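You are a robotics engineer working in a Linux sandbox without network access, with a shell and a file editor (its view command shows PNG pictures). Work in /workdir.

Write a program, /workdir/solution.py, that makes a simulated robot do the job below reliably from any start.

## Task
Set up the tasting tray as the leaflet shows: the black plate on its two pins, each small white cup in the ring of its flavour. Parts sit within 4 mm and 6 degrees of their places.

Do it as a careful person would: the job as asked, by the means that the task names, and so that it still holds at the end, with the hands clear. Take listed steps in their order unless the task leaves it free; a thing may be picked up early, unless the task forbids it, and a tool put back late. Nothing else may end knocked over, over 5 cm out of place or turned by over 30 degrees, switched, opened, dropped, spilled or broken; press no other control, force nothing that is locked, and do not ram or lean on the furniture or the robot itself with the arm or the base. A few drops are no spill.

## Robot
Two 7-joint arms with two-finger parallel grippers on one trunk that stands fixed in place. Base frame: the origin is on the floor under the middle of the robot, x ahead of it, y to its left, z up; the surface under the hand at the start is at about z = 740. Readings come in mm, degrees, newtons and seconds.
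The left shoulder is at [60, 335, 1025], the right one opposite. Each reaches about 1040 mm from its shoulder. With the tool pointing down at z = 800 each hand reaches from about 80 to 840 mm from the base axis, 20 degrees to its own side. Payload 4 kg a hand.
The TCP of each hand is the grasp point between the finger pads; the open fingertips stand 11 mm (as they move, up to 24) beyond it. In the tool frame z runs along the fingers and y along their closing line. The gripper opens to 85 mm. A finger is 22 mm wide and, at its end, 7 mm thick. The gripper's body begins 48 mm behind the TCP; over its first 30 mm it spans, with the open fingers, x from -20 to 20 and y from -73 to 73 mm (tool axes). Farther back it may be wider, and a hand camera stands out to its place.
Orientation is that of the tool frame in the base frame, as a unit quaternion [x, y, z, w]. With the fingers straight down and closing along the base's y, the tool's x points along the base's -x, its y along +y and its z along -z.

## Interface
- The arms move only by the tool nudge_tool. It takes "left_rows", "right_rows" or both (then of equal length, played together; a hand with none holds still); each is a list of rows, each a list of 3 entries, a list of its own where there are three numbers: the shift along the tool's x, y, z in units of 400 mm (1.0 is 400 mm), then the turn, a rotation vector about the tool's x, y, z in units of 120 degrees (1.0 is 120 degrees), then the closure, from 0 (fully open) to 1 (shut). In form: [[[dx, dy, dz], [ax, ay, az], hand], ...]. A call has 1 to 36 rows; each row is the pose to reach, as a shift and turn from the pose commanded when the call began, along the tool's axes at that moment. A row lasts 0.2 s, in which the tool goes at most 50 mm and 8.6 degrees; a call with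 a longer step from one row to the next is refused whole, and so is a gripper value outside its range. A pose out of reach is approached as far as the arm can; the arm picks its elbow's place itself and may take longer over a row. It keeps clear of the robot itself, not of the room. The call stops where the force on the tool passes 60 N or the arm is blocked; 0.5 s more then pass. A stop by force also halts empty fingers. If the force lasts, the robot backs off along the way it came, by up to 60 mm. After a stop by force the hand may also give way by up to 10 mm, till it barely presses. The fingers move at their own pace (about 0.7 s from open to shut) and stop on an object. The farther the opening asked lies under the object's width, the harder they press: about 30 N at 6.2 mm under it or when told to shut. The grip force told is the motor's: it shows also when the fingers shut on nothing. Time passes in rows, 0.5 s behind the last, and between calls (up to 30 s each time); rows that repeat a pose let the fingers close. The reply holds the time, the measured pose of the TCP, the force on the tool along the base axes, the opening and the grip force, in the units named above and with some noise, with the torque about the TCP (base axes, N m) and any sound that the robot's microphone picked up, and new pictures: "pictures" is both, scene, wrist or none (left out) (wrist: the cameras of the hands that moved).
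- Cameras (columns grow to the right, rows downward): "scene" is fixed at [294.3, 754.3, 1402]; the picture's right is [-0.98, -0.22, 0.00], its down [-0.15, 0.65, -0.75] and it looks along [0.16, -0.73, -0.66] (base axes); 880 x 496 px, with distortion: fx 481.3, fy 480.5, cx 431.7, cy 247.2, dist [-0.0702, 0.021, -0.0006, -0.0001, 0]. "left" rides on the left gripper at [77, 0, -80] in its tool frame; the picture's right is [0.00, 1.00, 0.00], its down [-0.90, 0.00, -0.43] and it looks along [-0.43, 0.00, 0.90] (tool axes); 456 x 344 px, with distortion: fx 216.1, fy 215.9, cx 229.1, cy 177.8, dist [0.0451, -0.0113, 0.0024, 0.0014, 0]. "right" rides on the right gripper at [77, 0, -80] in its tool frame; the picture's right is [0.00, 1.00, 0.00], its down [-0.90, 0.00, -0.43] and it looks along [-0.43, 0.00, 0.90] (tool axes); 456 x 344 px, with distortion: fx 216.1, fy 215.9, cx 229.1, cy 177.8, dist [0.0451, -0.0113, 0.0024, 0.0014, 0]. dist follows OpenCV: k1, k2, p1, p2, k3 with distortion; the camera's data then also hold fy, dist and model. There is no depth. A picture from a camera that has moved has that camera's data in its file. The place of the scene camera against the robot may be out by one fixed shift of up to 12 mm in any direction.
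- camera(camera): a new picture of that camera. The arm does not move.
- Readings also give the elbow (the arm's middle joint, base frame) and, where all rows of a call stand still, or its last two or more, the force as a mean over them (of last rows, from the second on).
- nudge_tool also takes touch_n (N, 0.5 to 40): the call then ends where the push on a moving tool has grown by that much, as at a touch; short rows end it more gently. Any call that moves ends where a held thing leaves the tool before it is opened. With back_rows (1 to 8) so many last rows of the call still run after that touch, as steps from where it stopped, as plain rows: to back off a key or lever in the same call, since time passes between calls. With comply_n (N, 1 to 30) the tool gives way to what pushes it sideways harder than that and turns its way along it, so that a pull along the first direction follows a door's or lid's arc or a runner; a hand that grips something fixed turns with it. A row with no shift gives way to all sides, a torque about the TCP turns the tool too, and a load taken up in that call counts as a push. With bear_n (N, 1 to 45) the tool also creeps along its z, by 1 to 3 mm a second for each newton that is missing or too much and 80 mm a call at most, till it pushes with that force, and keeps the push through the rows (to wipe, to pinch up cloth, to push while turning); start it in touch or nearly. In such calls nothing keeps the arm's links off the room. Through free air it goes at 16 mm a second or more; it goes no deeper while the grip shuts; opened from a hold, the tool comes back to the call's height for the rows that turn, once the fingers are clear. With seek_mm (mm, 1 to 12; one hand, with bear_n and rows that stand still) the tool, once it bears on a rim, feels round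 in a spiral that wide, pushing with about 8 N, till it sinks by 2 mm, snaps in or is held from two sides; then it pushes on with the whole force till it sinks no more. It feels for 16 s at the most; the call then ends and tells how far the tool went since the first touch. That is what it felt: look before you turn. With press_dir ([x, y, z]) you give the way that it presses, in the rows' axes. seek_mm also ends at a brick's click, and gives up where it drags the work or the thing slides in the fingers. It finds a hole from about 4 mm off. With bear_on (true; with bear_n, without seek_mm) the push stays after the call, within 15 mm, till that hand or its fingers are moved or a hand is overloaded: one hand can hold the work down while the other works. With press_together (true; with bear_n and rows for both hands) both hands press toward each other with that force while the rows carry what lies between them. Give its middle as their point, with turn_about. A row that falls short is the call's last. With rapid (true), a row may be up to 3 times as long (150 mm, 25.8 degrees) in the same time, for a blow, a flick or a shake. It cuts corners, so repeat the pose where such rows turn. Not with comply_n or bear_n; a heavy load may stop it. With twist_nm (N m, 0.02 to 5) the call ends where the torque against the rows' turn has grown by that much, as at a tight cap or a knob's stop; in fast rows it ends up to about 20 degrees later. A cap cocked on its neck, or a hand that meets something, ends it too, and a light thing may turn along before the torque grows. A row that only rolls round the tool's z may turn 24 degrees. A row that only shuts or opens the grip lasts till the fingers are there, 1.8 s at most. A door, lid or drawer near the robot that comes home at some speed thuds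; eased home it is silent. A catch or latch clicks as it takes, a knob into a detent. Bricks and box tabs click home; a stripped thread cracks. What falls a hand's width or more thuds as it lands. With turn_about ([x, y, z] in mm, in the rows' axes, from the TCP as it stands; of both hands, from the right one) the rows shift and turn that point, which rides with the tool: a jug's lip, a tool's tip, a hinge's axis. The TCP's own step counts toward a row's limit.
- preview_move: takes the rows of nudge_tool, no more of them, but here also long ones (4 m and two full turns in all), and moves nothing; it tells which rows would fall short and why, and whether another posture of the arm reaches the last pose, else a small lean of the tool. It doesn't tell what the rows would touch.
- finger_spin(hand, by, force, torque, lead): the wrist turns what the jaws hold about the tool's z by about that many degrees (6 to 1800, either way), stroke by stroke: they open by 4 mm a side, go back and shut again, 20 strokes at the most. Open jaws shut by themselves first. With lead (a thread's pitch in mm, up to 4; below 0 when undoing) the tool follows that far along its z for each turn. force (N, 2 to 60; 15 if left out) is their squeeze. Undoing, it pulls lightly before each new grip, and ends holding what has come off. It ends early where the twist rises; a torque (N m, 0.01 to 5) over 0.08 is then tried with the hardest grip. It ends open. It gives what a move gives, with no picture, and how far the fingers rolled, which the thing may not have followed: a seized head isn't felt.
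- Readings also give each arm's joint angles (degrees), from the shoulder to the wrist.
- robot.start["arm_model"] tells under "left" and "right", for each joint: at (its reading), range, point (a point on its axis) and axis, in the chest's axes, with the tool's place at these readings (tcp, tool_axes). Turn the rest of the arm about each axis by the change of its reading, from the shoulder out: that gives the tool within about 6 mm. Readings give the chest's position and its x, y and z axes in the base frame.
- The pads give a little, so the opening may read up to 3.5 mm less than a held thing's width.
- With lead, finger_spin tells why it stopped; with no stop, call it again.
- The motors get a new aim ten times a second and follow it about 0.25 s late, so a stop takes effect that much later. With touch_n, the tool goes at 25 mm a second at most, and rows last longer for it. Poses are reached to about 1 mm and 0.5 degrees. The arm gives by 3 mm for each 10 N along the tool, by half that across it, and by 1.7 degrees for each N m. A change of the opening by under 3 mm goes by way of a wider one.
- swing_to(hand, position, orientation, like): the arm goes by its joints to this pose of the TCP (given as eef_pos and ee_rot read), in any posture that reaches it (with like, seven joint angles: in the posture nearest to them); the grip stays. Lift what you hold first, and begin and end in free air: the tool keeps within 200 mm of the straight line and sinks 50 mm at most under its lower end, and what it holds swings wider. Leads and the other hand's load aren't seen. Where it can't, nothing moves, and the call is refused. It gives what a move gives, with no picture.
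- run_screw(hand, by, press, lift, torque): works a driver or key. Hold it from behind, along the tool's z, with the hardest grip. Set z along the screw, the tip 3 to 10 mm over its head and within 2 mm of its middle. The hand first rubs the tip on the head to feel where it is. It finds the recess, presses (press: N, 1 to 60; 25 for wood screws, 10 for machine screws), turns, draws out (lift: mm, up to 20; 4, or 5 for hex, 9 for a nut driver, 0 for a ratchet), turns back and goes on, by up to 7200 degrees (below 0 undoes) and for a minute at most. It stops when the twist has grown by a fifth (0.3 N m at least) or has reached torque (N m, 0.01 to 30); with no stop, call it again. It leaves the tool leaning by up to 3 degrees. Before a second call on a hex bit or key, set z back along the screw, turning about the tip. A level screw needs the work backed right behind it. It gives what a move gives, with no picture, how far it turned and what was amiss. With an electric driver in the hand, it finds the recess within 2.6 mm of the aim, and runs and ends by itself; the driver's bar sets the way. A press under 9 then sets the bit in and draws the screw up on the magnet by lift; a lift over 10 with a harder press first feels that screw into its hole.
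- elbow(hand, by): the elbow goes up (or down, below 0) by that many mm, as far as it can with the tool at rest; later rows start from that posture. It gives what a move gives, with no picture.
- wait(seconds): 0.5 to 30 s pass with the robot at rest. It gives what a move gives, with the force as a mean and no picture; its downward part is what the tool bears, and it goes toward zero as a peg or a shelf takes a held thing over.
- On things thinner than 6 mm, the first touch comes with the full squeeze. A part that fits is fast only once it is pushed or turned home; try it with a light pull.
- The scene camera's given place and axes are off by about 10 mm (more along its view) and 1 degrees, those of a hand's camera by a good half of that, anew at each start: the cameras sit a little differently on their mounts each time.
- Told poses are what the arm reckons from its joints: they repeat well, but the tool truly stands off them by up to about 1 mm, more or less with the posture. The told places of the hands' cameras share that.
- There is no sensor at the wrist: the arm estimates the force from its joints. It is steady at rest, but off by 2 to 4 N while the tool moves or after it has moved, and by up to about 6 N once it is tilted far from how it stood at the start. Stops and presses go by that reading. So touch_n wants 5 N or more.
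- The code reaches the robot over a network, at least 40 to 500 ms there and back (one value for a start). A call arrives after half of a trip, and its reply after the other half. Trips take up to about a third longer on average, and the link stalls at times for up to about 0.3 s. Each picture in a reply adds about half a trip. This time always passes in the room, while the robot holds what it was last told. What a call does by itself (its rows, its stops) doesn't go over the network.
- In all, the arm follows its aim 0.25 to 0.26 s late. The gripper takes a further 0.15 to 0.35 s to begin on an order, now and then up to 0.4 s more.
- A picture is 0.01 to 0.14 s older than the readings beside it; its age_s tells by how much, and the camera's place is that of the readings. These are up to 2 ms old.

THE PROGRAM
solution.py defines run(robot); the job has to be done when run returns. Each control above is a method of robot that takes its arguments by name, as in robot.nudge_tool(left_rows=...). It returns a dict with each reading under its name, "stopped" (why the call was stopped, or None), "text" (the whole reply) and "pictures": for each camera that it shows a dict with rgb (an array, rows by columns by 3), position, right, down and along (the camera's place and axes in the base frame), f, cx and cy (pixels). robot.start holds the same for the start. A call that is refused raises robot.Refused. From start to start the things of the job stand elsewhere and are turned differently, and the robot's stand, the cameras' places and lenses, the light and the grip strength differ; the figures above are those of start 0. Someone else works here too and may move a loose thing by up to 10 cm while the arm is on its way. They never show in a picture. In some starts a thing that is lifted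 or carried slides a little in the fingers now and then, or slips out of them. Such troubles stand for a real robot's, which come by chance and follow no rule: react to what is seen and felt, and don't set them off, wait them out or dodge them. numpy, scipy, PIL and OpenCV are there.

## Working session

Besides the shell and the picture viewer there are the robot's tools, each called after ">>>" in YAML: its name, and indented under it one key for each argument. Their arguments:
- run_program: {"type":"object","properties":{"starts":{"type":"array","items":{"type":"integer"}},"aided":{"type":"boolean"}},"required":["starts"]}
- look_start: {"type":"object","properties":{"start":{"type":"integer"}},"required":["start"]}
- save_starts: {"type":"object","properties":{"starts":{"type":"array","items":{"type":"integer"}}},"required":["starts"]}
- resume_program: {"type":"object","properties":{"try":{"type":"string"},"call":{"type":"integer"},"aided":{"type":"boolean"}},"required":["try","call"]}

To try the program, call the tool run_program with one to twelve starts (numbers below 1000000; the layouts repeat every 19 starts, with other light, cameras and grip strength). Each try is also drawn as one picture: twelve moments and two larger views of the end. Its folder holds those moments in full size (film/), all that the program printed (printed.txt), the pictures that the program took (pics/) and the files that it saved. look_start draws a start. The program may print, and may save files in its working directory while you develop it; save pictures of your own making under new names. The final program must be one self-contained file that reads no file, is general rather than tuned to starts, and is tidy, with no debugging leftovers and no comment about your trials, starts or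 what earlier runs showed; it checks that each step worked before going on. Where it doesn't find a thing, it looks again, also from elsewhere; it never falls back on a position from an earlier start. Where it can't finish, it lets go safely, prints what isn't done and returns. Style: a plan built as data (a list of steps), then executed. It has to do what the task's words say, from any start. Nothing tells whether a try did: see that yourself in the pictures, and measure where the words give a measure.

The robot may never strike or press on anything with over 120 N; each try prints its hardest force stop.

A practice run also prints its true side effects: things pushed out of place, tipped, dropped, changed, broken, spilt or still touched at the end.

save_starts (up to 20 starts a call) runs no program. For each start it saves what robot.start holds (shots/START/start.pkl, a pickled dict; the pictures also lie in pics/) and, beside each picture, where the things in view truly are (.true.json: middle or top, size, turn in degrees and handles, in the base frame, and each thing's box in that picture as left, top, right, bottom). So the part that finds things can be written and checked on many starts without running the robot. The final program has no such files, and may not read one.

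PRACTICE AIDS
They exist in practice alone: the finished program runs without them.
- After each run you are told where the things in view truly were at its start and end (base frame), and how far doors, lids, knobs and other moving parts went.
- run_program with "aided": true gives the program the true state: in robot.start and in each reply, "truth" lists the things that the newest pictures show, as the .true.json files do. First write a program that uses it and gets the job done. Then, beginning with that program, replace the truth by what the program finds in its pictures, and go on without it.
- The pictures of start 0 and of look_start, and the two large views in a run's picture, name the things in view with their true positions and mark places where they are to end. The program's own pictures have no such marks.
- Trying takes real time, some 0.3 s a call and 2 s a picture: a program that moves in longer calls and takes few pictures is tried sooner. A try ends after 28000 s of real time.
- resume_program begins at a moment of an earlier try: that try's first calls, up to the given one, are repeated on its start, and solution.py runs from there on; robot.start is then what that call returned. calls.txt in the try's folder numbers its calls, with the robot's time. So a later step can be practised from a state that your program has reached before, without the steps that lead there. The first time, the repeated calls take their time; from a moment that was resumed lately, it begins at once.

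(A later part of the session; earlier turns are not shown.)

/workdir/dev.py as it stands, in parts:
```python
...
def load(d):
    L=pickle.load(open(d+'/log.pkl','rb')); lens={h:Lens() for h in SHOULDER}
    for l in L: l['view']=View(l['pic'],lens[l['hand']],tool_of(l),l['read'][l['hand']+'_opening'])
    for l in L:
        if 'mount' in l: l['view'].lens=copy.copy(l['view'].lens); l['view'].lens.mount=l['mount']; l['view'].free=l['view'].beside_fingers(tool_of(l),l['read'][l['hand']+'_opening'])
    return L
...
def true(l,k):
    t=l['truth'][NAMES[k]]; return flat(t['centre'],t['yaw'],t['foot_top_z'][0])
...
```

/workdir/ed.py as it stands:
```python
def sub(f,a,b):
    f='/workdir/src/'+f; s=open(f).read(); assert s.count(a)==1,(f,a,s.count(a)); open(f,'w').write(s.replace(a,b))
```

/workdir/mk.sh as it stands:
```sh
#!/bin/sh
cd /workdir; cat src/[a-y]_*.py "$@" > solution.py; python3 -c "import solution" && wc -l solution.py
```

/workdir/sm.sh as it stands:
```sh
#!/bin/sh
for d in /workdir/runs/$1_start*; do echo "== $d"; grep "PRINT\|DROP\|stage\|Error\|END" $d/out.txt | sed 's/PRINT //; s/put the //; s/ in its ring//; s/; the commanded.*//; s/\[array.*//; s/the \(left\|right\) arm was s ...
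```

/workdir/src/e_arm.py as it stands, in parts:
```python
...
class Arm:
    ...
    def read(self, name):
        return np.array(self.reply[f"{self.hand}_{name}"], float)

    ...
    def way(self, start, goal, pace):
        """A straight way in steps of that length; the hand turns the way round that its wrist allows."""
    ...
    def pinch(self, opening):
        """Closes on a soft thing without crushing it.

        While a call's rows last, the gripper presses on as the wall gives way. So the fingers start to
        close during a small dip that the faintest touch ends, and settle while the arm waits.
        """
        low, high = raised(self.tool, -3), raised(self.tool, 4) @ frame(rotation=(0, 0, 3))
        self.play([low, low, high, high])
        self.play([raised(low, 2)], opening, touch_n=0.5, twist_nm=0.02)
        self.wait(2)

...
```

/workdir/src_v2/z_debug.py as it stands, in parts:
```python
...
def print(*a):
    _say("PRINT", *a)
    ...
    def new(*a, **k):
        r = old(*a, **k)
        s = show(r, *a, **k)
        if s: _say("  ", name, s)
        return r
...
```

```bash
cd /workdir && ./sm.sh 058; cat src/a_base.py src/b_view.py
```

```text
== /workdir/runs/058_start1
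      1 green tea cup: it has moved
      1 The tray is set.
      1 END cpu 87 
== /workdir/runs/058_start198
      1 plate on its pins: it has moved
      1 The tray is set.
      1 END cpu 97 
== /workdir/runs/058_start9
      1 The tray is set.
      1 END cpu 82 
"""Sets up the tasting tray: the plate on its two pins, then each cup in the ring of its flavour.

Lengths are in mm and angles in degrees. A pose is a 4 x 4 matrix in the base frame; the frame of a
part has its origin in the middle of its foot.
"""
import copy
import itertools
from collections import Counter, namedtuple

import cv2
import numpy as np
from scipy import ndimage
from scipy.spatial import cKDTree
from scipy.spatial.transform import Rotation

TABLE_Z = 740.0

BOARD_HALF, BOARD_TOP = 100.0, 17.0
PIN_X, PIN_SEAT, PIN_TOP = 83.0, 40.0, 54.0
SEAT_R, THICK_R = 11.0, 6.0

PLATE_HALF, PLATE_TOP, RING_R, HOLE_R = 97.0, 6.0, 33.0, 25.0
KNOB_R, KNOB_TOP = 12.0, 42.0
RINGS = {"chocolate": (-50, 50), "strawberry": (50, 50), "green tea": (-50, -50), "mango": (50, -50)}

FOOT_R, RIM_R, RIM_Z, SWIRL_TOP = 19.3, 27.3, 54.5, 83.0
CUP_WIDTH, LYING_TILT, LYING_Z = 55.7, 81.0, 29.0
# How a cup may come to rest: its tilt, and the height of its swirl's middle above the table.
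CUP_RESTS = [(0, RIM_Z + 3), (0, RIM_Z + 3 + BOARD_TOP), (0, RIM_Z + 3 + PIN_SEAT + PLATE_TOP),
             (40, 55), (40, 90), (60, 82), (LYING_TILT, LYING_Z), (LYING_TILT, LYING_Z + PIN_SEAT + PLATE_TOP)]

SHOULDER = {"left": np.array([60.0, 335, 1025]), "right": np.array([60.0, -335, 1025])}
SIDE = {"left": 1, "right": -1}
REST = {"left": (450, 660, 1080), "right": (480, -480, 1080)}
UPPER_ARM, FOREARM, WRIST_BACK, REACH = 421.0, 314.0, 309.5, (275.0, 712.0)
CAMERA_AT = np.array([77.0, 0, -80])
FULL_OPEN, AJAR, NARROW, NEARLY_SHUT = 85.3, 76.0, 62.0, 12.0


class Trouble(Exception):
    """A step did not go as planned."""


# ---------------------------------------------------------------- geometry

def turn(vector):
    return cv2.Rodrigues(np.radians(np.asarray(vector, float)))[0]


def turn_of(matrix):
    return Rotation.from_matrix(matrix[:3, :3]).as_rotvec(degrees=True)


def frame(place=(0, 0, 0), rotation=(0, 0, 0)):
    pose = np.eye(4)
    pose[:3, :3], pose[:3, 3] = turn(rotation), place
    return pose


def flat(xy, yaw=0.0, z=TABLE_Z):
    return frame((xy[0], xy[1], z), (0, 0, yaw))


def nudged(pose, change):
    """The pose shifted by change[:3] and turned about its own origin by change[3:]."""
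    new = frame(pose[:3, 3] + change[:3], change[3:6])
    new[:3, :3] = new[:3, :3] @ pose[:3, :3]
    return new


def raised(pose, by):
    return frame((0, 0, by)) @ pose


def carry(pose, points):
    return np.asarray(points, float) @ pose[:3, :3].T + pose[:3, 3]


def wrap(angle):
    return (angle + 180) % 360 - 180


def bearing(vector):
    return np.degrees(np.arctan2(vector[1], vector[0]))


def yaw_of(pose):
    return bearing(pose[:2, 1]) - 90


def tilt_of(pose):
    return np.degrees(np.arccos(np.clip(pose[2, 2], -1, 1)))


def apart(a, b):
    """The distance of two poses as seen from above."""
    return np.linalg.norm(a[:2, 3] - b[:2, 3])


def miss(a, b):
    """How far two poses differ: in mm or in degrees, whichever is more."""
    return max(np.linalg.norm(a[:3, 3] - b[:3, 3]), np.linalg.norm(turn_of(np.linalg.inv(a) @ b)))


def circle(radius, z, count, centre=(0, 0)):
    angles = np.linspace(0, 2 * np.pi, count, endpoint=False)
    return np.c_[centre[0] + radius * np.cos(angles), centre[1] + radius * np.sin(angles), np.full(count, z)]


def tool_pose(place, yaw, lean):
    """Fingers down, closing on a level line; a positive lean swings their tips to the camera's side."""
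    return flat(place, yaw, place[2]) @ frame(rotation=(0, 180 + lean, 0))


def easy_yaw(hand, place):
    """The yaw in the middle of the wrist's range: the camera is on the far side of the hand."""
    return bearing(np.asarray(place)[:2] - SHOULDER[hand][:2]) + 180


def posture(hand, tool):
    """The distance from shoulder to wrist, the wrist's bend and its twist, with the elbow up."""
    to_wrist = carry(tool, (0, 0, -WRIST_BACK)) - SHOULDER[hand]
    stretch = np.linalg.norm(to_wrist)
    dip = np.arccos(np.clip((stretch ** 2 + FOREARM ** 2 - UPPER_ARM ** 2) / (2 * stretch * FOREARM), -1, 1))
    pitch = np.arcsin(to_wrist[2] / stretch) - dip
    forearm = np.r_[np.cos(pitch) * to_wrist[:2] / np.linalg.norm(to_wrist[:2]), np.sin(pitch)] @ tool[:3, :3]
    return stretch, np.degrees(np.arccos(forearm[2])), bearing(forearm)


def strain(hand, tool):
    """How awkward the pose is for that arm; infinite if the arm cannot take it."""
    stretch, bend, twist = posture(hand, tool)
    if REACH[0] < stretch < REACH[1] and 15 < bend < 112 and abs(twist) < 165:
        return ((stretch - 500) / 220) ** 4 + ((bend - 58) / 48) ** 4 + (twist / 130) ** 2
    return np.inf


def within_reach(hand, tool):
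    """The pose, drawn toward the shoulder if it would overstretch the arm."""
    to_wrist = carry(tool, (0, 0, -WRIST_BACK)) - SHOULDER[hand]
    return frame(min(0, REACH[1] / np.linalg.norm(to_wrist) - 1) * to_wrist * (1, 1, 0)) @ tool


def finger_length(opening):
    """How far the fingertips stand beyond the TCP."""
    return np.sqrt(57.15 ** 2 - (opening / 2 - 5.4) ** 2) - 32.5


# ---------------------------------------------------------------- pictures

# Ranges of hue and saturation, in logarithmic colour ratios after the white balance.
COLOURS = {"strawberry": (-10, 35, 0.2, 9), "chocolate": (-47, -10, 0.15, 9), "wood": (-70, -47, 0.15, 0.55),
           "mango": (-88, -62, 0.5, 9), "green tea": (-130, -90, 0.2, 9), "table": (105, 195, 0.07, 9),
           "pale": (-160, 200, 0, 0.2)}
# Mixes of red, green and blue in which a thing is brighter than what lies around it.
CONTRAST = {"strawberry": (1.5, -0.8, 0), "chocolate": (2.5, -0.7, -1.3), "mango": (1.2, 0, -0.6),
            "green tea": (0, 1.6, -0.8), "wood": (1.2, 0, -1.2)}
TABLE_TINT = np.exp([-0.13, 0.0, 0.04])
PLAN_FROM, PLAN_SIZE, PLAN_CELL = np.array([150, -700]), (300, 540), 3.0


class Lens:
    """What is learnt about a hand camera: its colour cast and how it truly sits on its mount."""

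    def __init__(self):
        self.white = None
        self.mount = np.zeros(6)
        self.calibrated = False


class View:
    """One picture of a hand camera. The first one of each camera has to show mostly table."""

    def __init__(self, shot, lens, tool, opening):
        self.lens = lens
        self.told = frame(shot["position"])
        self.told[:3, :3] = Rotation.from_matrix(np.c_[shot["right"], shot["down"], shot["along"]]).as_matrix()
        self.focal = np.array([shot["f"], shot.get("fy", shot["f"])])
        self.centre = np.array([shot["cx"], shot["cy"]])
        self.distortion = np.array(shot.get("dist", [0] * 5), float)
        rgb = np.asarray(shot["rgb"], np.float32)
        if lens.white is None:
            lens.white = np.median(rgb[20:220, 80:380].reshape(-1, 3), axis=0) / TABLE_TINT
        self.rgb = cv2.GaussianBlur(rgb / lens.white.astype(np.float32), (0, 0), 0.6)
        self.free = self.beside_fingers(tool, opening)
        red, green, blue = np.log(cv2.GaussianBlur(self.rgb, (0, 0), 0.7) + 0.04).transpose(2, 0, 1)
        self.hue = (np.degrees(np.arctan2(blue - green, red - green)) + 160) % 360 - 160
        self.saturation = np.hypot(blue - green, red - green)

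    def beside_fingers(self, tool, opening):
        free = np.ones(self.rgb.shape[:2], np.uint8)
        inner, tip = opening / 2, finger_length(opening)
        pad = itertools.product((-13, 14), (inner + 0.5, inner + 13), (tip + 3, tip - 40))
        link = [(x, y, z) for x in (-16, 19) for y, z in
                ((inner + 2, tip - 38), (inner + 19, tip - 22), (inner + 40, tip - 50), (inner, -65), (75, -65))]
        for part, side in itertools.product((list(pad), link), (1, -1)):
            self.paint(free, carry(tool, np.array(part) * (1, side, 1)), 0, bent=False)
        return free > 0

    def camera(self, mount=None):
        mount = self.lens.mount if mount is None else mount
        return self.told @ frame(mount[:3], mount[3:])

    def project(self, points, mount=None, bent=True):
        camera = self.camera(mount)
        local = (points - camera[:3, 3]) @ camera[:3, :3]
        x, y = np.moveaxis(local[..., :2] / np.maximum(local[..., 2:], 1), -1, 0)
        k1, k2, p1, p2, k3 = self.distortion * bent
        r2 = np.minimum(x * x + y * y, 2.5)
        scale = 1 + r2 * (k1 + r2 * (k2 + r2 * k3)) + np.clip(2 * (p1 * y + p2 * x), -0.1, 0.1)
        return np.stack([x * scale + p2 * r2, y * scale + p1 * r2], axis=-1) * self.focal + self.centre

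    def at_height(self, pixel, z):
        """The point at that height which the pixel shows."""
        plain = ((np.asarray(pixel) - self.centre) / self.focal).reshape(1, 1, 2)
        camera = self.camera()
        ray = camera[:3, :3] @ np.r_[cv2.undistortPoints(plain, np.eye(3), self.distortion).ravel(), 1]
        return camera[:3, 3] + ray * (z - camera[2, 3]) / min(ray[2], -0.05)

    def paint(self, image, points, value, bent=True):
        corners = np.round(np.clip(self.project(points, bent=bent), -3000, 3000)).astype(np.int32)
        cv2.fillConvexPoly(image, cv2.convexHull(corners), value)

    def behind(self, solids, holes=()):
        """The same view, less what these convex things hide."""
        hidden = np.zeros(self.free.shape, np.uint8)
        for points, value in [(solid, 1) for solid in solids] + [(hole, 0) for hole in holes]:
            self.paint(hidden, points, value)
        view = copy.copy(self)
        view.free = self.free & (hidden == 0)
        return view

    def shrunk(self, factor):
        """A smaller copy, for fitting outlines."""
        view = copy.copy(self)
        view.rgb, free = (cv2.resize(np.float32(image), None, fx=factor, fy=factor, interpolation=cv2.INTER_AREA)
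                          for image in (self.rgb, self.free))
        view.free, view.focal, view.centre = free > 0.5, self.focal * factor, (self.centre + 0.5) * factor - 0.5
        return view

    def coloured(self, name):
        low, high, pale, deep = COLOURS[name]
        return self.free & (low <= self.hue) & (self.hue < high) & (pale <= self.saturation) & (self.saturation < deep)

    def contrast(self, name):
        if name == "white":
            return self.rgb.min(axis=2)
        if name == "filling":
            return -0.5 * np.log(self.rgb.min(axis=2) + 0.1)
        if name == "cup":
            return np.minimum(self.rgb @ np.float32((2, 0, -1.65)), 0.3)
        return self.rgb @ np.float32(CONTRAST[name])

    def from_above(self, image, z):
        """The image laid out on the plan of the table, as if all in it were at that height."""
        xy = PLAN_FROM + PLAN_CELL * np.moveaxis(np.indices(PLAN_SIZE), 0, -1)
        return sample(image, self.project(np.dstack([xy, np.full(PLAN_SIZE, z)])))


def sample(image, pixels):
    return cv2.remap(image.astype(np.float32), pixels.astype(np.float32), None, cv2.INTER_LINEAR)


# ---------------------------------------------------------------- fitting parts to pictures

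# A convex piece of a part, whose outline shows as a step in that contrast, or as a bright line.
Piece = namedtuple("Piece", "points contrast line", defaults=[False])
Fit = namedtuple("Fit", "pose support length")


def slab(half, top):
    """A square slab with round corners and a small bevel."""
    middles = itertools.product((10 - half, half - 10), repeat=2)
    return np.vstack([circle(radius, z, 16, middle) for middle in middles for radius, z in ((10, 0), (9, top))])


BOARD = [Piece(slab(BOARD_HALF, BOARD_TOP), "wood")]
PLATE = [Piece(circle(RING_R, PLATE_TOP, 72, middle), flavour) for flavour, middle in RINGS.items()]
WALL = np.vstack([circle(FOOT_R, 0, 36), circle(RIM_R - 0.5, RIM_Z, 36)])
SWIRL = np.vstack([circle(23, RIM_Z, 24), circle(17.5, RIM_Z + 9, 16), [(0, 0, SWIRL_TOP)]])
CUP_TOP = [Piece(circle(RIM_R, RIM_Z, 60), "white", True), Piece(circle(RIM_R - 1.8, RIM_Z, 60), "filling")]
CUP_SIDE = [Piece(np.vstack([WALL, SWIRL]), "cup")]

# How far a fit may take a part from its first guess: shifts along, then turns about x, y and z.
ON_LEVEL = (30, 30, 0.01, 0.01, 0.01, 15)
ANY_WAY = (30, 30, 20, 10, 10, 15)
SHIFTED = (30, 30, 0.3, 0.01, 0.01, 0.01)
SLID = (30, 30, 20, 0.01, 0.01, 0.01)
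SWUNG = (30, 30, 20, 10, 10, 0.01)


def outline(view, pose, piece):
    """Points about 3 pixels apart on the piece's outline, their pixels and the outward normals."""
    pixels = np.clip(view.project(carry(pose, piece.points)), -600, 1100)
    hull = cv2.convexHull(pixels.astype(np.float32), returnPoints=False).ravel()
    hull = np.r_[hull, hull[0]]
    along = np.r_[0, np.cumsum(np.linalg.norm(np.diff(pixels[hull], axis=0), axis=1))]
    marks = np.arange(0, along[-1] + 1e-6, 3.0)
    points, ahead = (np.column_stack([np.interp(marks + more, along, axis) for axis in piece.points[hull].T])
                     for more in (0, 0.3))
    pixels = view.project(carry(pose, points))
    normals = (view.project(carry(pose, ahead)) - pixels) @ [[0, -1], [1, 0]]
    return points, pixels, normals / (np.linalg.norm(normals, axis=1, keepdims=True) + 1e-9)


def edges_near(view, pose, piece, span):
    """Finds the piece's outline in the picture, up to span pixels from where the pose puts it."""
    points, pixels, normals = outline(view, pose, piece)
    offsets = np.arange(-span - 3, span + 3.1, 0.5)
    across = pixels[:, None] + offsets[:, None] * normals[:, None]
    seen = sample(view.free, across)[:, np.abs(offsets) <= 3].min(axis=1) > 0.99
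    profile = sample(view.contrast(piece.contrast), across)
    if piece.line:
        strength = np.minimum(profile - np.roll(profile, 5, axis=1), profile - np.roll(profile, -5, axis=1))
        peak = -ndimage.gaussian_filter1d(profile, 2, axis=1, order=2)
    else:
        strength = np.roll(profile, 3, axis=1) - np.roll(profile, -3, axis=1)
        peak = -ndimage.gaussian_filter1d(profile, 1.5, axis=1, order=1)
    usable = ndimage.minimum_filter1d(sample(view.free, across), 7, axis=1) > 0.99
    best = 6 + np.argmax((peak * usable * (1 - 0.4 * (offsets / span) ** 2))[:, 6:-6], axis=1)
    rows = np.arange(len(best))
    before, top, after = (peak[rows, best + step] for step in (-1, 0, 1))
    shift = offsets[best] + 0.5 * np.clip((after - before) / np.maximum(2 * (2 * top - before - after), 1e-9), -1, 1)
    weight = np.clip(strength[rows, best] / (0.04 if piece.line else 0.08) - 0.3, 0, 1)
    return points[seen], (pixels + shift[:, None] * normals)[seen], normals[seen], weight[seen]


def fit(views, pieces, guess, leeway, spans=(9, 6, 4, 2.5, 2), with_mount=False):
    """Fits the pose of a part to its outlines; support is the share of them that the pictures bear out.

    With with_mount, the camera's true place on its mount is fitted too and kept if the fit is good.
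    """
    lens = views[0].lens
    spread = np.r_[leeway, 0.3, [6.0] * 3 + [0.8] * 3][:13 if with_mount else 7]
    state = np.r_[np.zeros(7), lens.mount][:len(spread)]

    def misses(state, found):
        pose, mount = nudged(guess, state), state[7:] if with_mount else None
        return np.concatenate([((view.project(carry(pose, points), mount) - pixels) * normals).sum(axis=1)
                               + state[6] * (not piece.line) for view, piece, (points, pixels, normals, _) in found])

    before = lens.mount
    for span in spans:
        found = [(view, piece, edges_near(view, nudged(guess, state), piece, span)) for view in views for piece in pieces]
        weight = np.concatenate([edges[3] for _, _, edges in found])
        if weight.sum() < 8:
            lens.mount = before
            return Fit(guess, 0.0, 0)
        off = misses(state, found)
        slope = np.column_stack([(misses(state + step, found) - off) / 0.01 for step in 0.01 * np.eye(len(state))])
        change = np.zeros(len(state))
        for scale in span * np.array([0.6, 0.4, 0.25, 0.2]):
            trust = weight / (1 + ((off + slope @ change) / scale) ** 2) ** 2
            change = -np.linalg.solve(slope.T @ (slope * trust[:, None]) + np.diag(spread ** -2.0),
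                                      slope.T @ (trust * off) + state / spread ** 2)
        state = state + change
        lens.mount = state[7:] if with_mount else before
    agree = weight * (np.abs(misses(state, found)) < 1.2)
    if with_mount and agree.mean() < 0.8:
        lens.mount = before
    elif with_mount:
        lens.calibrated = True
    return Fit(nudged(guess, state), agree.mean(), 3 * agree.sum())
```

```bash
cd /workdir && cat src/c_find.py src/d_choose.py
```

```text
# ---------------------------------------------------------------- finding parts

def best_of(fits, support, length):
    good = [one for one in fits if one.support > support and one.length > length]
    return max(good, key=lambda one: one.support, default=None)


def find_board(view):
    """The board, up to a quarter turn."""
    plan = view.from_above(1.0 * view.coloured("wood") - view.coloured("table"), TABLE_Z + BOARD_TOP)
    xy = PLAN_CELL * (np.moveaxis(np.indices((111, 111)), 0, -1) - 55)
    guesses = []
    for yaw in range(0, 90, 5):
        out = np.abs(xy @ flat((0, 0), yaw)[:2, :2]).max(axis=2) - BOARD_HALF
        match = cv2.filter2D(plan, -1, np.float32((out < 0) + 1.0 * (np.abs(out + 8) < 8) - (np.abs(out - 8) < 8)),
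                             borderType=cv2.BORDER_CONSTANT)
        cell = np.unravel_index(match.argmax(), match.shape)
        guesses.append((match.max(), yaw, PLAN_FROM + PLAN_CELL * np.array(cell)))
    _, yaw, place = max(guesses, key=lambda guess: guess[0])
    return best_of([fit([view], BOARD, flat(place, yaw), ON_LEVEL)], 0.7, 200)


def facing_thick_pin(views, board):
    """The board's pose with x toward its thick pin. The seats are grey; a pin's side mirrors the wood."""
    seats, pins = np.zeros(4), np.zeros(4)
    poses = [board @ frame(rotation=(0, 0, 90 * quarter)) for quarter in range(4)]
    seat = circle(SEAT_R - 2.5, PIN_SEAT, 24, (PIN_X, 0))
    pin = np.vstack([circle(THICK_R - 1.5, PIN_SEAT + z, 24, (PIN_X, 0)) for z in (0, 2, 4)])
    for view in views:
        if any(sample(view.free, view.project(carry(pose, seat))[None]).min() < 1 for pose in poses):
            continue
        for quarter, pose in enumerate(poses):
            on_seat, on_pin = (np.log(sample(view.rgb, view.project(carry(pose, spot))[None])[0] + 0.04)
                               for spot in (seat, pin))
            seats[quarter] += np.mean(np.abs(on_seat[:, 0] - on_seat[:, 2]))
            red, _, blue = on_pin.mean(axis=0) - np.median(on_seat, axis=0)
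            pins[quarter] += 3 * (red - blue) - blue
    if not seats.any():
        raise Trouble("the pins of the board are not in view")
    first = int(np.argmin(seats[:2] + seats[2:]))
    return poses[first if pins[first] > pins[first + 2] else first + 2]


def find_plate(view):
    radius = PLAN_CELL * np.hypot(*(np.indices((33, 33)) - 16))
    ring, around = np.abs(radius - (RING_R + HOLE_R) / 2) < 6, np.abs(radius - RING_R - 10) < 4
    kernel = np.float32(ring / ring.sum() - around / around.sum())
    fits = []
    for z in TABLE_Z + np.array([0, 0.5, 1]) * PIN_SEAT:
        rings = {flavour: cv2.filter2D(view.from_above(view.coloured(flavour), z + PLATE_TOP), -1, kernel)
                 for flavour in RINGS}
        guesses = []
        for yaw in range(0, 360, 5):
            steps = {name: np.round(flat((0, 0), yaw)[:2, :2] @ xy / PLAN_CELL).astype(int) for name, xy in RINGS.items()}
            match = sum(np.roll(rings[flavour], -step, axis=(0, 1)) for flavour, step in steps.items())
            guesses.append((match.max(), yaw, np.unravel_index(match.argmax(), match.shape)))
        score, yaw, cell = max(guesses)
        if score > 0.7:
            fits.append(fit([view], PLATE, flat(PLAN_FROM + PLAN_CELL * np.array(cell), yaw, z), ANY_WAY))
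    return best_of(fits, 0.6, 200)


def likeness(view, flavour, cup):
    """From 0 to 1: how well the colours in the picture agree with a cup of that flavour in that pose."""
    around, wall, swirl = 1, 2, 3
    labels = np.zeros(view.free.shape, np.uint8)
    layers = [(WALL, wall), (SWIRL, swirl)]
    if carry(np.linalg.inv(cup), view.camera()[:3, 3])[2] < RIM_Z:
        layers.reverse()
    for points, label in [(1.5 * SWIRL - (0, 0, 0.5 * RIM_Z), around)] + layers:
        view.paint(labels, carry(cup, points), label)
    white = view.coloured("pale") & ~view.coloured("table") & (view.rgb[..., 0] > 0.55)
    counts, tinted, white = (np.bincount(labels[where], minlength=4) for where in (view.free, view.coloured(flavour), white))
    return (tinted[swirl] / (counts[swirl] + tinted[around] / 2 + tinted[wall] + 20)
            * (1 - (counts[wall] - white[wall]) / (counts[wall] + 2 * counts[swirl] + 1)))


def tipped(swirl, heading, tilt):
    """The pose of a cup that has tipped toward that heading, with the middle of its swirl at that place."""
    return flat(swirl, heading, swirl[2]) @ frame(rotation=(0, tilt, 0)) @ frame((0, 0, -RIM_Z - 3 - tilt / 13))


def fit_cup(view, flavour, guess, leeway, squeeze=1.0):
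    """Fits the cup's top if the camera looks into it, else its silhouette. A grip squeezes it along its y."""
    to_camera = carry(np.linalg.inv(guess), view.camera()[:3, 3]) - (0, 0, RIM_Z)
    distance = np.linalg.norm(to_camera)
    if to_camera[2] > 0.5 * distance or tilt_of(guess) < 70:
        pieces, clear = CUP_TOP, view.behind([carry(guess, SWIRL[SWIRL[:, 2] > RIM_Z])])
    else:
        pieces, clear = CUP_SIDE, view
    pieces = [piece._replace(points=(piece.points - (0, 0, RIM_Z)) * (1, squeeze, 1)) for piece in pieces]
    rim = fit([clear.shrunk(min(1.0, distance / 200))], pieces, guess @ frame((0, 0, RIM_Z)), leeway, (8, 6, 4, 3, 2))
    cup = rim.pose @ frame((0, 0, -RIM_Z))
    return Fit(cup, rim.support * likeness(view, flavour, cup), rim.length)


def at_rest(cup, plate):
    """A cup is either on the table beside the tray, or off the table and on the tray."""
    out = np.inf if plate is None else np.abs(carry(np.linalg.inv(plate) @ cup, (0, 0, RIM_Z / 2))[:2]).max()
    if abs(lowest(cup, WALL) - TABLE_Z) < 4:
        return out > BOARD_HALF - 10
    return lowest(cup, WALL) > TABLE_Z and out < BOARD_HALF + 10


def patches(view, colour):
    """The middles of the patches of that colour that lie wholly in the picture, the largest first."""
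    tinted = cv2.morphologyEx(view.coloured(colour).astype(np.uint8), cv2.MORPH_OPEN, np.ones((7, 7), np.uint8))
    _, labels, sizes, middles = cv2.connectedComponentsWithStats(tinted)
    cut = {0, *labels[[0, -1]].ravel(), *labels[:, [0, -1]].ravel()}
    return [middles[label] for label in np.argsort(-sizes[:, cv2.CC_STAT_AREA]) if label not in cut]


def find_cup(view, flavour, plate):
    """The cup of that flavour, standing, leaning or lying, on the table or on the tray."""
    fits = []
    for middle in patches(view, flavour)[:4]:
        sight = view.camera()[:3, 3] - view.at_height(middle, TABLE_Z)
        for tilt, z in CUP_RESTS if sight[2] > 0.62 * np.linalg.norm(sight) else ():
            guesses = [tipped(view.at_height(middle, TABLE_Z + z), heading, tilt) for heading in range(0, 360, 20 if tilt else 360)]
            alike = [likeness(view, flavour, guess) for guess in guesses]
            if max(alike) > 0.3:
                fits.append(fit_cup(view, flavour, guesses[np.argmax(alike)], ON_LEVEL))
    standing = [one for one in fits if tilt_of(one.pose) < 5]
    lying = [one._replace(support=0.8 * one.support) for one in fits if tilt_of(one.pose) > LYING_TILT - 5]
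    askew = [fit_cup(view, flavour, one.pose, ANY_WAY) for one in sorted(fits, key=lambda one: one.support)[-2:]]
    fits = standing + lying + [one._replace(support=0.68 * one.support) for one in askew]
    return best_of([one for one in fits if at_rest(one.pose, plate)], 0.27, 60)


def follow(view, name, pose):
    """The part that was last seen in that pose, if it is still there."""
    if name == "plate":
        return best_of([fit([view], PLATE, pose, ON_LEVEL)], 0.6, 120)
    return best_of([fit_cup(view, name, pose, SHIFTED)], 0.2, 50)


def find_held(view, name, expected, tool, opening):
    """The part between the fingers; it may have slid down or swung about their closing line."""
    guesses = [raised(tool @ frame(rotation=(0, swing, 0)) @ np.linalg.inv(tool) @ expected, -slide)
               for swing in (0, -15, 15, -30, 30) for slide in range(0, 30, 5)]
    if name == "plate":
        fits = (fit([view], PLATE, guess, ANY_WAY, spans=(14, 9, 6, 4, 2.5, 2)) for guess in guesses)
        return next((one for one in fits if one.support > 0.75 and one.length > 300), None)
    view, squeeze = copy.copy(view), min(1.0, (opening - 0.7) / CUP_WIDTH)
    view.free = np.ones_like(view.free)
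    alike = [likeness(view, name, guess) for guess in guesses]
    slid = fit_cup(view, name, guesses[np.argmax(alike[:6])], SLID, squeeze)
    swung = fit_cup(view, name, guesses[np.argmax(alike)], SWUNG, squeeze)
    return best_of([slid, swung._replace(support=0.75 * swung.support)], 0.2, 50)
# ---------------------------------------------------------------- choosing grasps and viewpoints

def box(*ranges):
    """Points about a centimetre apart that fill a box."""
    return np.array(list(itertools.product(*(np.linspace(low, high, 2 + int(high - low) // 12) for low, high in ranges))))


def hand_points(opening):
    inner = opening / 2
    finger = np.vstack([box((-11, 11), (inner, inner + 10), (-8, 20)), box((-18, 18), (inner, inner + 20), (-30, -8)),
                        box((-20, 20), (inner, inner + 36), (-48, -30))])
    return np.vstack([finger, finger * (1, -1, 1), box((-20, 20), (-74, 74), (-78, -48)),
                      box((-55, 65), (-45, 45), (-170, -85)), box((65, 105), (-22, 22), (-115, -75))])


HANDS = {opening: hand_points(opening) for opening in (AJAR, NARROW, NEARLY_SHUT)}
HAND = HANDS[AJAR]
FINGERTIPS = np.array(list(itertools.product((-11, 11), (-35, 35), [23])))
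BODIES = {
    "board": np.vstack([box((-BOARD_HALF, BOARD_HALF), (-BOARD_HALF, BOARD_HALF), (8, BOARD_TOP))]
                       + [circle(SEAT_R, z, 8, post) for post in circle(PIN_X, 0, 4) for z in (25, 35, PIN_SEAT)]
                       + [circle(THICK_R, PIN_TOP, 8, pin) for pin in circle(PIN_X, 0, 2)]),
    "plate": np.vstack([box((-PLATE_HALF, PLATE_HALF), (-PLATE_HALF, PLATE_HALF), (0, PLATE_TOP))]
                       + [circle(KNOB_R, z, 12) for z in np.linspace(15, KNOB_TOP, 4)]),
    **dict.fromkeys(RINGS, np.vstack([circle(np.interp(z, (0, RIM_Z, SWIRL_TOP), (FOOT_R, RIM_R + 1, 2)), z, 24)
                                      for z in np.linspace(0, SWIRL_TOP, 10)]))}

TRAVEL_Z = TABLE_Z + BOARD_TOP + SWIRL_TOP + 19
GRASP_DEPTH, HOVER = 8.0, 60.0
LEANS, TIPPED_LEANS = (0, -10, 10, 20, 30), (0, 20, 30, 40, 50, 60, 80, 100, 120)

# A way to hold a part: its pose (a cup's y is along the closing line), the tool's, and the opening to come in with.
Grasp = namedtuple("Grasp", "cost part tool opening")
# One trip of a hand with a part, which ends at the part's place or at a free spot on the way.
Trip = namedtuple("Trip", "cost hold take give final")
# A level stroke of the shut fingers, from one pose of the tool to another.
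Push = namedtuple("Push", "cost hand start end")


def lowest(tool, points=HAND):
    return carry(tool, points)[:, 2].min()


def ring_of(plate, flavour):
    """The pose of the cup that sits in its ring."""
    return plate @ frame((*RINGS[flavour], BOARD_TOP - PIN_SEAT))


def sits_in(cup, ring):
    """An upright cup that stands on the board this near a ring is in its hole, which leaves it under 2 mm of play."""
    return apart(cup, ring) < 8 and abs(cup[2, 3] - ring[2, 3]) < 4 and tilt_of(cup) < 6


def floor_around(known, name, pose):
    """The height of what lies under the fingertips when they hold the part in that pose."""
    if name == "plate":
        return pose[2, 3] + PLATE_TOP
    over_plate = np.abs(carry(np.linalg.inv(known["plate"]) @ pose, (0, 0, RIM_Z))[:2]).max() < PLATE_HALF
    return known["plate"][2, 3] + PLATE_TOP if over_plate else TABLE_Z


def clear_of(floor, tool):
    return raised(tool, max(0.0, floor + 2 - lowest(tool, FINGERTIPS)))


def obstacles(known, name):
    return np.vstack([carry(pose, BODIES[other]) for other, pose in known.items() if other != name] + [(0, 0, 2000)])


def grasps(known, name, pose, leans, hands=tuple(SIDE)):
    """The best grasp of the part in that pose for each hand and lean, and for the plate each yaw."""
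    floor = floor_around(known, name, pose)
    others = obstacles(known, name)
    others = cKDTree(others[others[:, 2] > floor + 1])
    best = {}
    grips = [(AJAR, GRASP_DEPTH, 0)] + ([(NARROW, GRASP_DEPTH, 3), (NARROW, -8, 8)] if tilt_of(pose) > 30 else [])
    for lean, yaw, (opening, depth, risk) in itertools.product(leans, range(0, 360, 15), grips):
        turned = pose @ frame(rotation=(0, 0, yaw))
        deep = turned @ tool_pose((0, 0, RIM_Z if name in RINGS else KNOB_TOP), 0, lean) @ frame((0, 0, depth))
        tool, tilt = clear_of(floor, deep), 180 - tilt_of(deep)
        if tilt > 55 or tool[2, 3] - deep[2, 3] > min(12, depth + 11) or lowest(tool, HAND[HAND[:, 2] < -20]) < floor + 12:
            continue
        strains = {hand: strain(hand, tool) + strain(hand, raised(tool, 100)) for hand in hands}
        if min(strains.values()) == np.inf:
            continue
        room = min(40, others.query(carry(tool, HANDS[opening]), distance_upper_bound=40)[0].min())
        cost = risk + (tilt / 15) ** 2 + (lean < 0) + (25 / (room - 5)) ** 2 if room > 7 else np.inf
        if name == "plate":
            cost += 2 * abs(np.cos(np.radians(yaw)))
        for hand in hands:
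            hold = (hand, lean) if name in RINGS else (hand, lean, yaw)
            if cost + strains[hand] < (best[hold].cost if hold in best else np.inf):
                best[hold] = Grasp(cost + strains[hand], turned if name in RINGS else pose, tool, opening)
    return best


def best_trip(takes, gives, final):
    trips = [Trip(takes[hold].cost + gives[hold].cost, hold, takes[hold], gives[hold], final)
             for hold in takes if hold in gives]
    return min(trips, key=lambda trip: trip.cost, default=None)


def free_spots(views, room, near):
    """Places where the pictures show that much bare table all round, the nearest first."""
    bare = np.any([view.from_above(view.coloured("table"), TABLE_Z) > 0.5 for view in views], axis=0)
    bare = ndimage.median_filter(bare, 5)
    cells = np.argwhere(PLAN_CELL * ndimage.distance_transform_edt(bare)[::18, ::18] > room)
    return sorted(PLAN_FROM + 18 * PLAN_CELL * cells, key=lambda spot: np.linalg.norm(spot - near))


def trip_by_way(known, name, takes, gives, spots):
    """A trip to a free spot from which the part is easier to bring to its place."""
    leans, hands = {hold[1] for hold in takes}, {hold[0] for hold in takes}
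    trips = []
    for spot, yaw in itertools.product(spots, [0] if name in RINGS else range(0, 360, 90)):
        trip = best_trip(takes, grasps(known, name, flat(spot, yaw), leans, hands), False)
        if trip:
            onward = best_trip(grasps(known, name, flat(spot, yaw), LEANS), gives, True)
            trips.append((trip.cost + (onward.cost if onward else 50) + apart(trip.take.part, trip.give.part) / 200, trip))
    if not trips and tilt_of(known[name]) > 45:
        for spot, heading in itertools.product(spots[:8], range(0, 360, 45)):
            lying = grasps(known, name, tipped((*spot, TABLE_Z + LYING_Z), heading, LYING_TILT), TIPPED_LEANS)
            trip = best_trip(takes, lying, False)
            if trip:
                trips.append((trip.cost + min([50] + [grasp.cost for hold, grasp in lying.items() if hold[1] <= 50]), trip))
    if not trips:
        raise Trouble("no hand can take it where it is")
    return min(trips, key=lambda pair: pair[0])[1]


def best_push(known, name):
    """A short push on its foot or wall that brings a tipped cup out from among other things."""
    pose, shut = known[name], HANDS[NEARLY_SHUT]
    body, floor = carry(pose, BODIES[name]), floor_around(known, name, pose)
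    others = obstacles(known, name)
    cup, others = cKDTree(body), cKDTree(others[others[:, 2] > floor + 1])
    pushes = []
    stances = [(0, 0), (0, -20), (180, 0), (180, 20)]
    for heading, height, (facing, lean) in itertools.product(range(0, 360, 15), (0, 15, 30), stances):
        way = flat((0, 0), heading)[:3, 0]
        start = clear_of(floor + 3, tool_pose((*carry(pose, (0, 0, height))[:2], floor), heading + facing, lean))
        while cup.query(carry(start, shut))[0].min() < 9:
            start = frame(-4 * way) @ start
        stroke = [frame(length * way) @ start for length in (0, 25, 50, 70)]
        if way @ pose[:3, 2] < -0.4 or min(others.query(carry(tool, shut))[0].min() for tool in stroke) < 6:
            continue
        room = others.query(body + 50 * way)[0]
        gain = room.min() + room.mean() / 4 + height / 6 - abs(lean) / 10
        if room.min() > 8:
            pushes += [Push(strain(hand, raised(start, HOVER)) + strain(hand, raised(stroke[-1], 100)) - gain,
                            hand, start, stroke[-1]) for hand in SIDE]
    return min((push for push in pushes if push.cost < np.inf), key=lambda push: push.cost, default=None)


def out_from_under(known, name):
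    """The shift that draws a cup on the table out from under the plate's edge."""
    if floor_around(known, name, known[name]) > TABLE_Z:
        return np.eye(4)
    body = carry(np.linalg.inv(known["plate"]) @ known[name], BODIES[name])[:, :2]
    away = body.mean(axis=0) / np.abs(body.mean(axis=0)).max()
    return frame(max(0, PLATE_HALF + 10 - np.abs(body).max(axis=1).min()) * known["plate"][:3, :2] @ away)


def carrying_height(known, name, trip):
    """The height that the part's foot has to keep on the trip, to pass over all that stands near its way."""
    way = np.linspace(trip.take.part[:2, 3], trip.give.part[:2, 3], 40)
    others = obstacles(known, name)
    near = cKDTree(way).query(others[:, :2])[0] < (70 if name in RINGS else 170)
    return 10 + max([TABLE_Z + SWIRL_TOP, *others[near, 2]])


def short_of(tool, name):
    """The tool drawn back so far that its camera sees past the held part what was under it."""
    lean = np.degrees(np.arcsin(tool[2, 0]))
    return frame(-(1.5 * lean + 25 * (name == "plate")) * np.r_[tool[:2, 0], 0]) @ tool


def vantage(hand, target, twist=0):
    """A tool pose from which the hand's camera sees the target, from as straight above as the arm allows."""
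    for slant, distance in itertools.product((0, 10, -10, 20, -20, 30, 40), (235, 270, 305, 340)):
        tool = (flat(target, easy_yaw(hand, target), target[2]) @ frame(rotation=(0, slant, 0)) @ frame((0, 0, distance))
                @ tool_pose((0, 0, 0), twist, 12) @ frame(-CAMERA_AT))
        if strain(hand, tool) < np.inf and lowest(tool) > TRAVEL_Z:
            return tool
    raise Trouble(f"the {hand} camera cannot get near enough")
```

View /workdir/runs/058_start198/film.png

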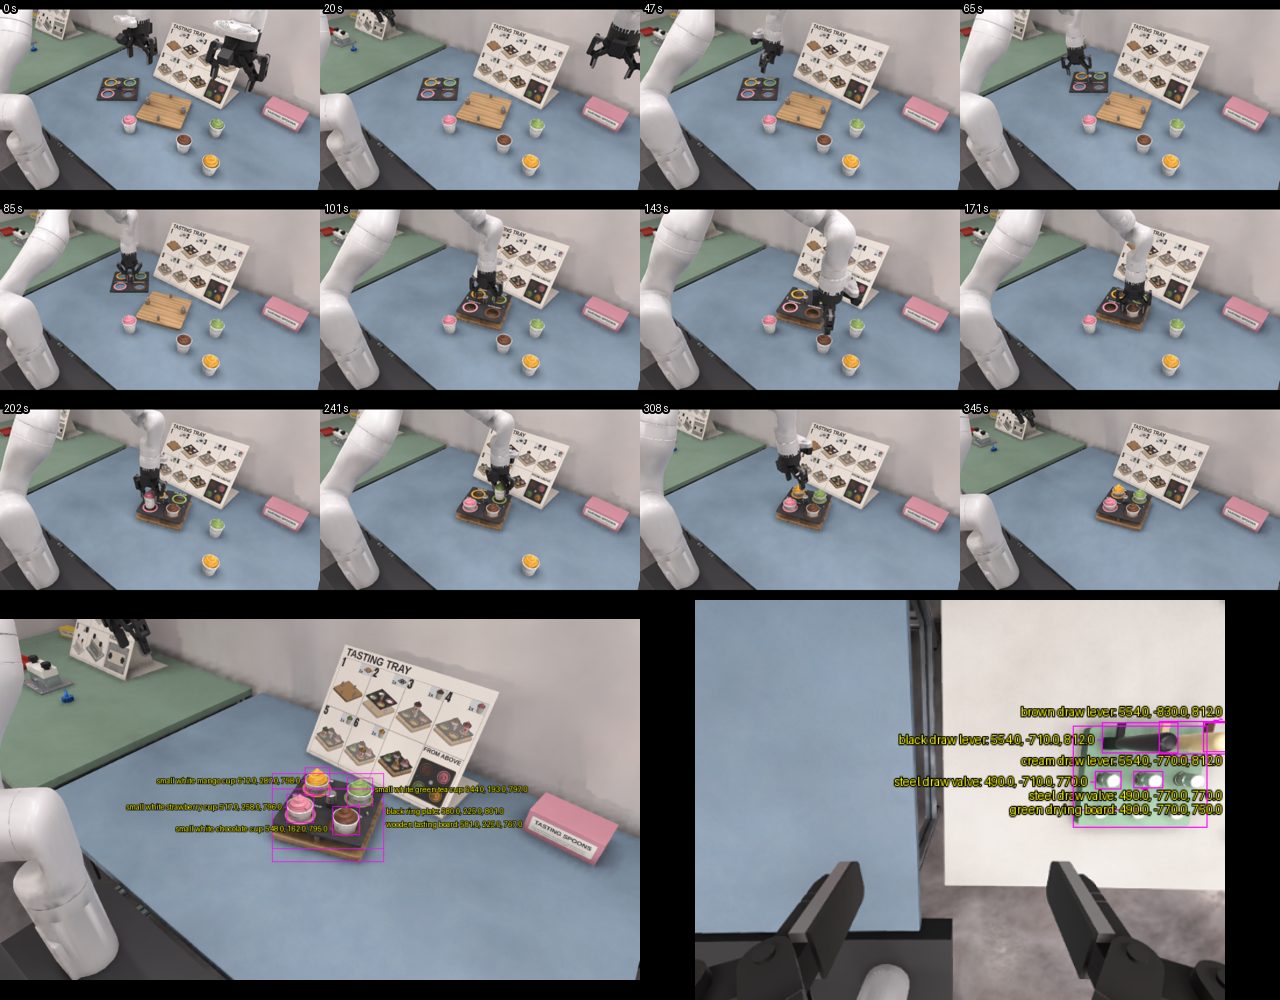

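```bash
cd /workdir && python3 - <<'E'
from ed import sub
import re,glob
sub('e_arm.py','''        While a call's rows last, the gripper presses on as the wall gives way. So the fingers start to
        close during a small dip that the faintest touch ends, and settle while the arm waits.
''','''        The fingers start to close during a small dip that the faintest touch ends, and settle while the
        arm waits, so that no further row drives them into the yielding wall.
''')
for f in sorted(glob.glob('src/[a-e]_*.py')):
    s=open(f).read().rstrip('\n')+'\n\n\n'
    open(f,'w').write(s)
E
./mk.sh; grep -n -B3 "^# -----" solution.py | head -60; python3 -m pyflakes solution.py 2>&1 | head; grep -n "open(\|pickle\|truth\|print(\|import " solution.py; ls shots | head -50; ls shots/0 shots/0/pics; ls runs/058_start1/pics | head -20
```

```text
1156 solution.py
41-    """A step did not go as planned."""
42-
43-
44:# ---------------------------------------------------------------- geometry
--
146-    return np.sqrt(57.15 ** 2 - (opening / 2 - 5.4) ** 2) - 32.5
147-
148-
149:# ---------------------------------------------------------------- pictures
--
261-    return cv2.remap(image.astype(np.float32), pixels.astype(np.float32), None, cv2.INTER_LINEAR)
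262-
263-
264:# ---------------------------------------------------------------- fitting parts to pictures
--
363-    return Fit(nudged(guess, state), agree.mean(), 3 * agree.sum())
364-
365-
366:# ---------------------------------------------------------------- finding parts
--
514-    return best_of([slid, swung._replace(support=0.75 * swung.support)], 0.2, 50)
515-
516-
517:# ---------------------------------------------------------------- choosing grasps and viewpoints
--
701-    raise Trouble(f"the {hand} camera cannot get near enough")
702-
703-
704:# ---------------------------------------------------------------- the arms
--
810-                                         orientation=Rotation.from_matrix(self.rest_pose[:3, :3]).as_quat().tolist())
811-
812-
813:# ---------------------------------------------------------------- the job
python3.13: No module named pyflakes
6:import copy
7:import itertools
8:from collections import Counter, namedtuple
10:import cv2
11:import numpy as np
12:from scipy import ndimage
13:from scipy.spatial import cKDTree
14:from scipy.spatial.transform import Rotation
854:                print(f"{step.title}: {trouble}")
1156:    print("Not done: " + "; ".join(step.title for step in undone) if undone else "The tray is set.")
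0
1
10
11
12
13
14
15
16
17
18
2
3
4
5
6
7
8
9
shots/0:
pics
start.pkl

shots/0/pics:
000_left.json
000_left.png
000_left.true.json
000_right.json
000_right.png
000_right.true.json
000_scene.json
000_scene.png
000_scene.true.json
000_left.json
000_left.png
000_right.json
000_right.png
000_scene.json
000_scene.png
006_right.json
006_right.png
009_right.json
009_right.png
013_left.json
013_left.png
016_left.json
016_left.png
018_left.json
018_left.png
021_left.json
021_left.png
023_left.json
023_left.png
```

```bash
cd /workdir && python3 - <<'E'
import json
from PIL import Image, ImageDraw
tiles=[]
for s in range(19):
    t=json.load(open(f'shots/{s}/pics/000_scene.true.json'))
    items=t if isinstance(t,list) else t.get('things',t)
    lf=[i for i in items if 'leaflet' in json.dumps(i)]
    if not lf:
        print(s,'none'); continue
    b=[v for k,v in lf[0].items() if 'box' in k][0]
    im=Image.open(f'shots/{s}/pics/000_scene.png').crop([int(x) for x in b]).resize((380,330),Image.LANCZOS)
    ImageDraw.Draw(im).text((2,2),str(s),fill=(255,0,0))
    tiles.append(im)
W=5
m=Image.new('RGB',(380*W,330*((len(tiles)+W-1)//W)))
for i,t in enumerate(tiles): m.paste(t,(380*(i%W),330*(i//W)))
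m.save('leaflets.png'); print(m.size)
E
```

```text
1 none
2 none
4 none
7 none
9 none
11 none
15 none
16 none
17 none
18 none
(1900, 660)
```

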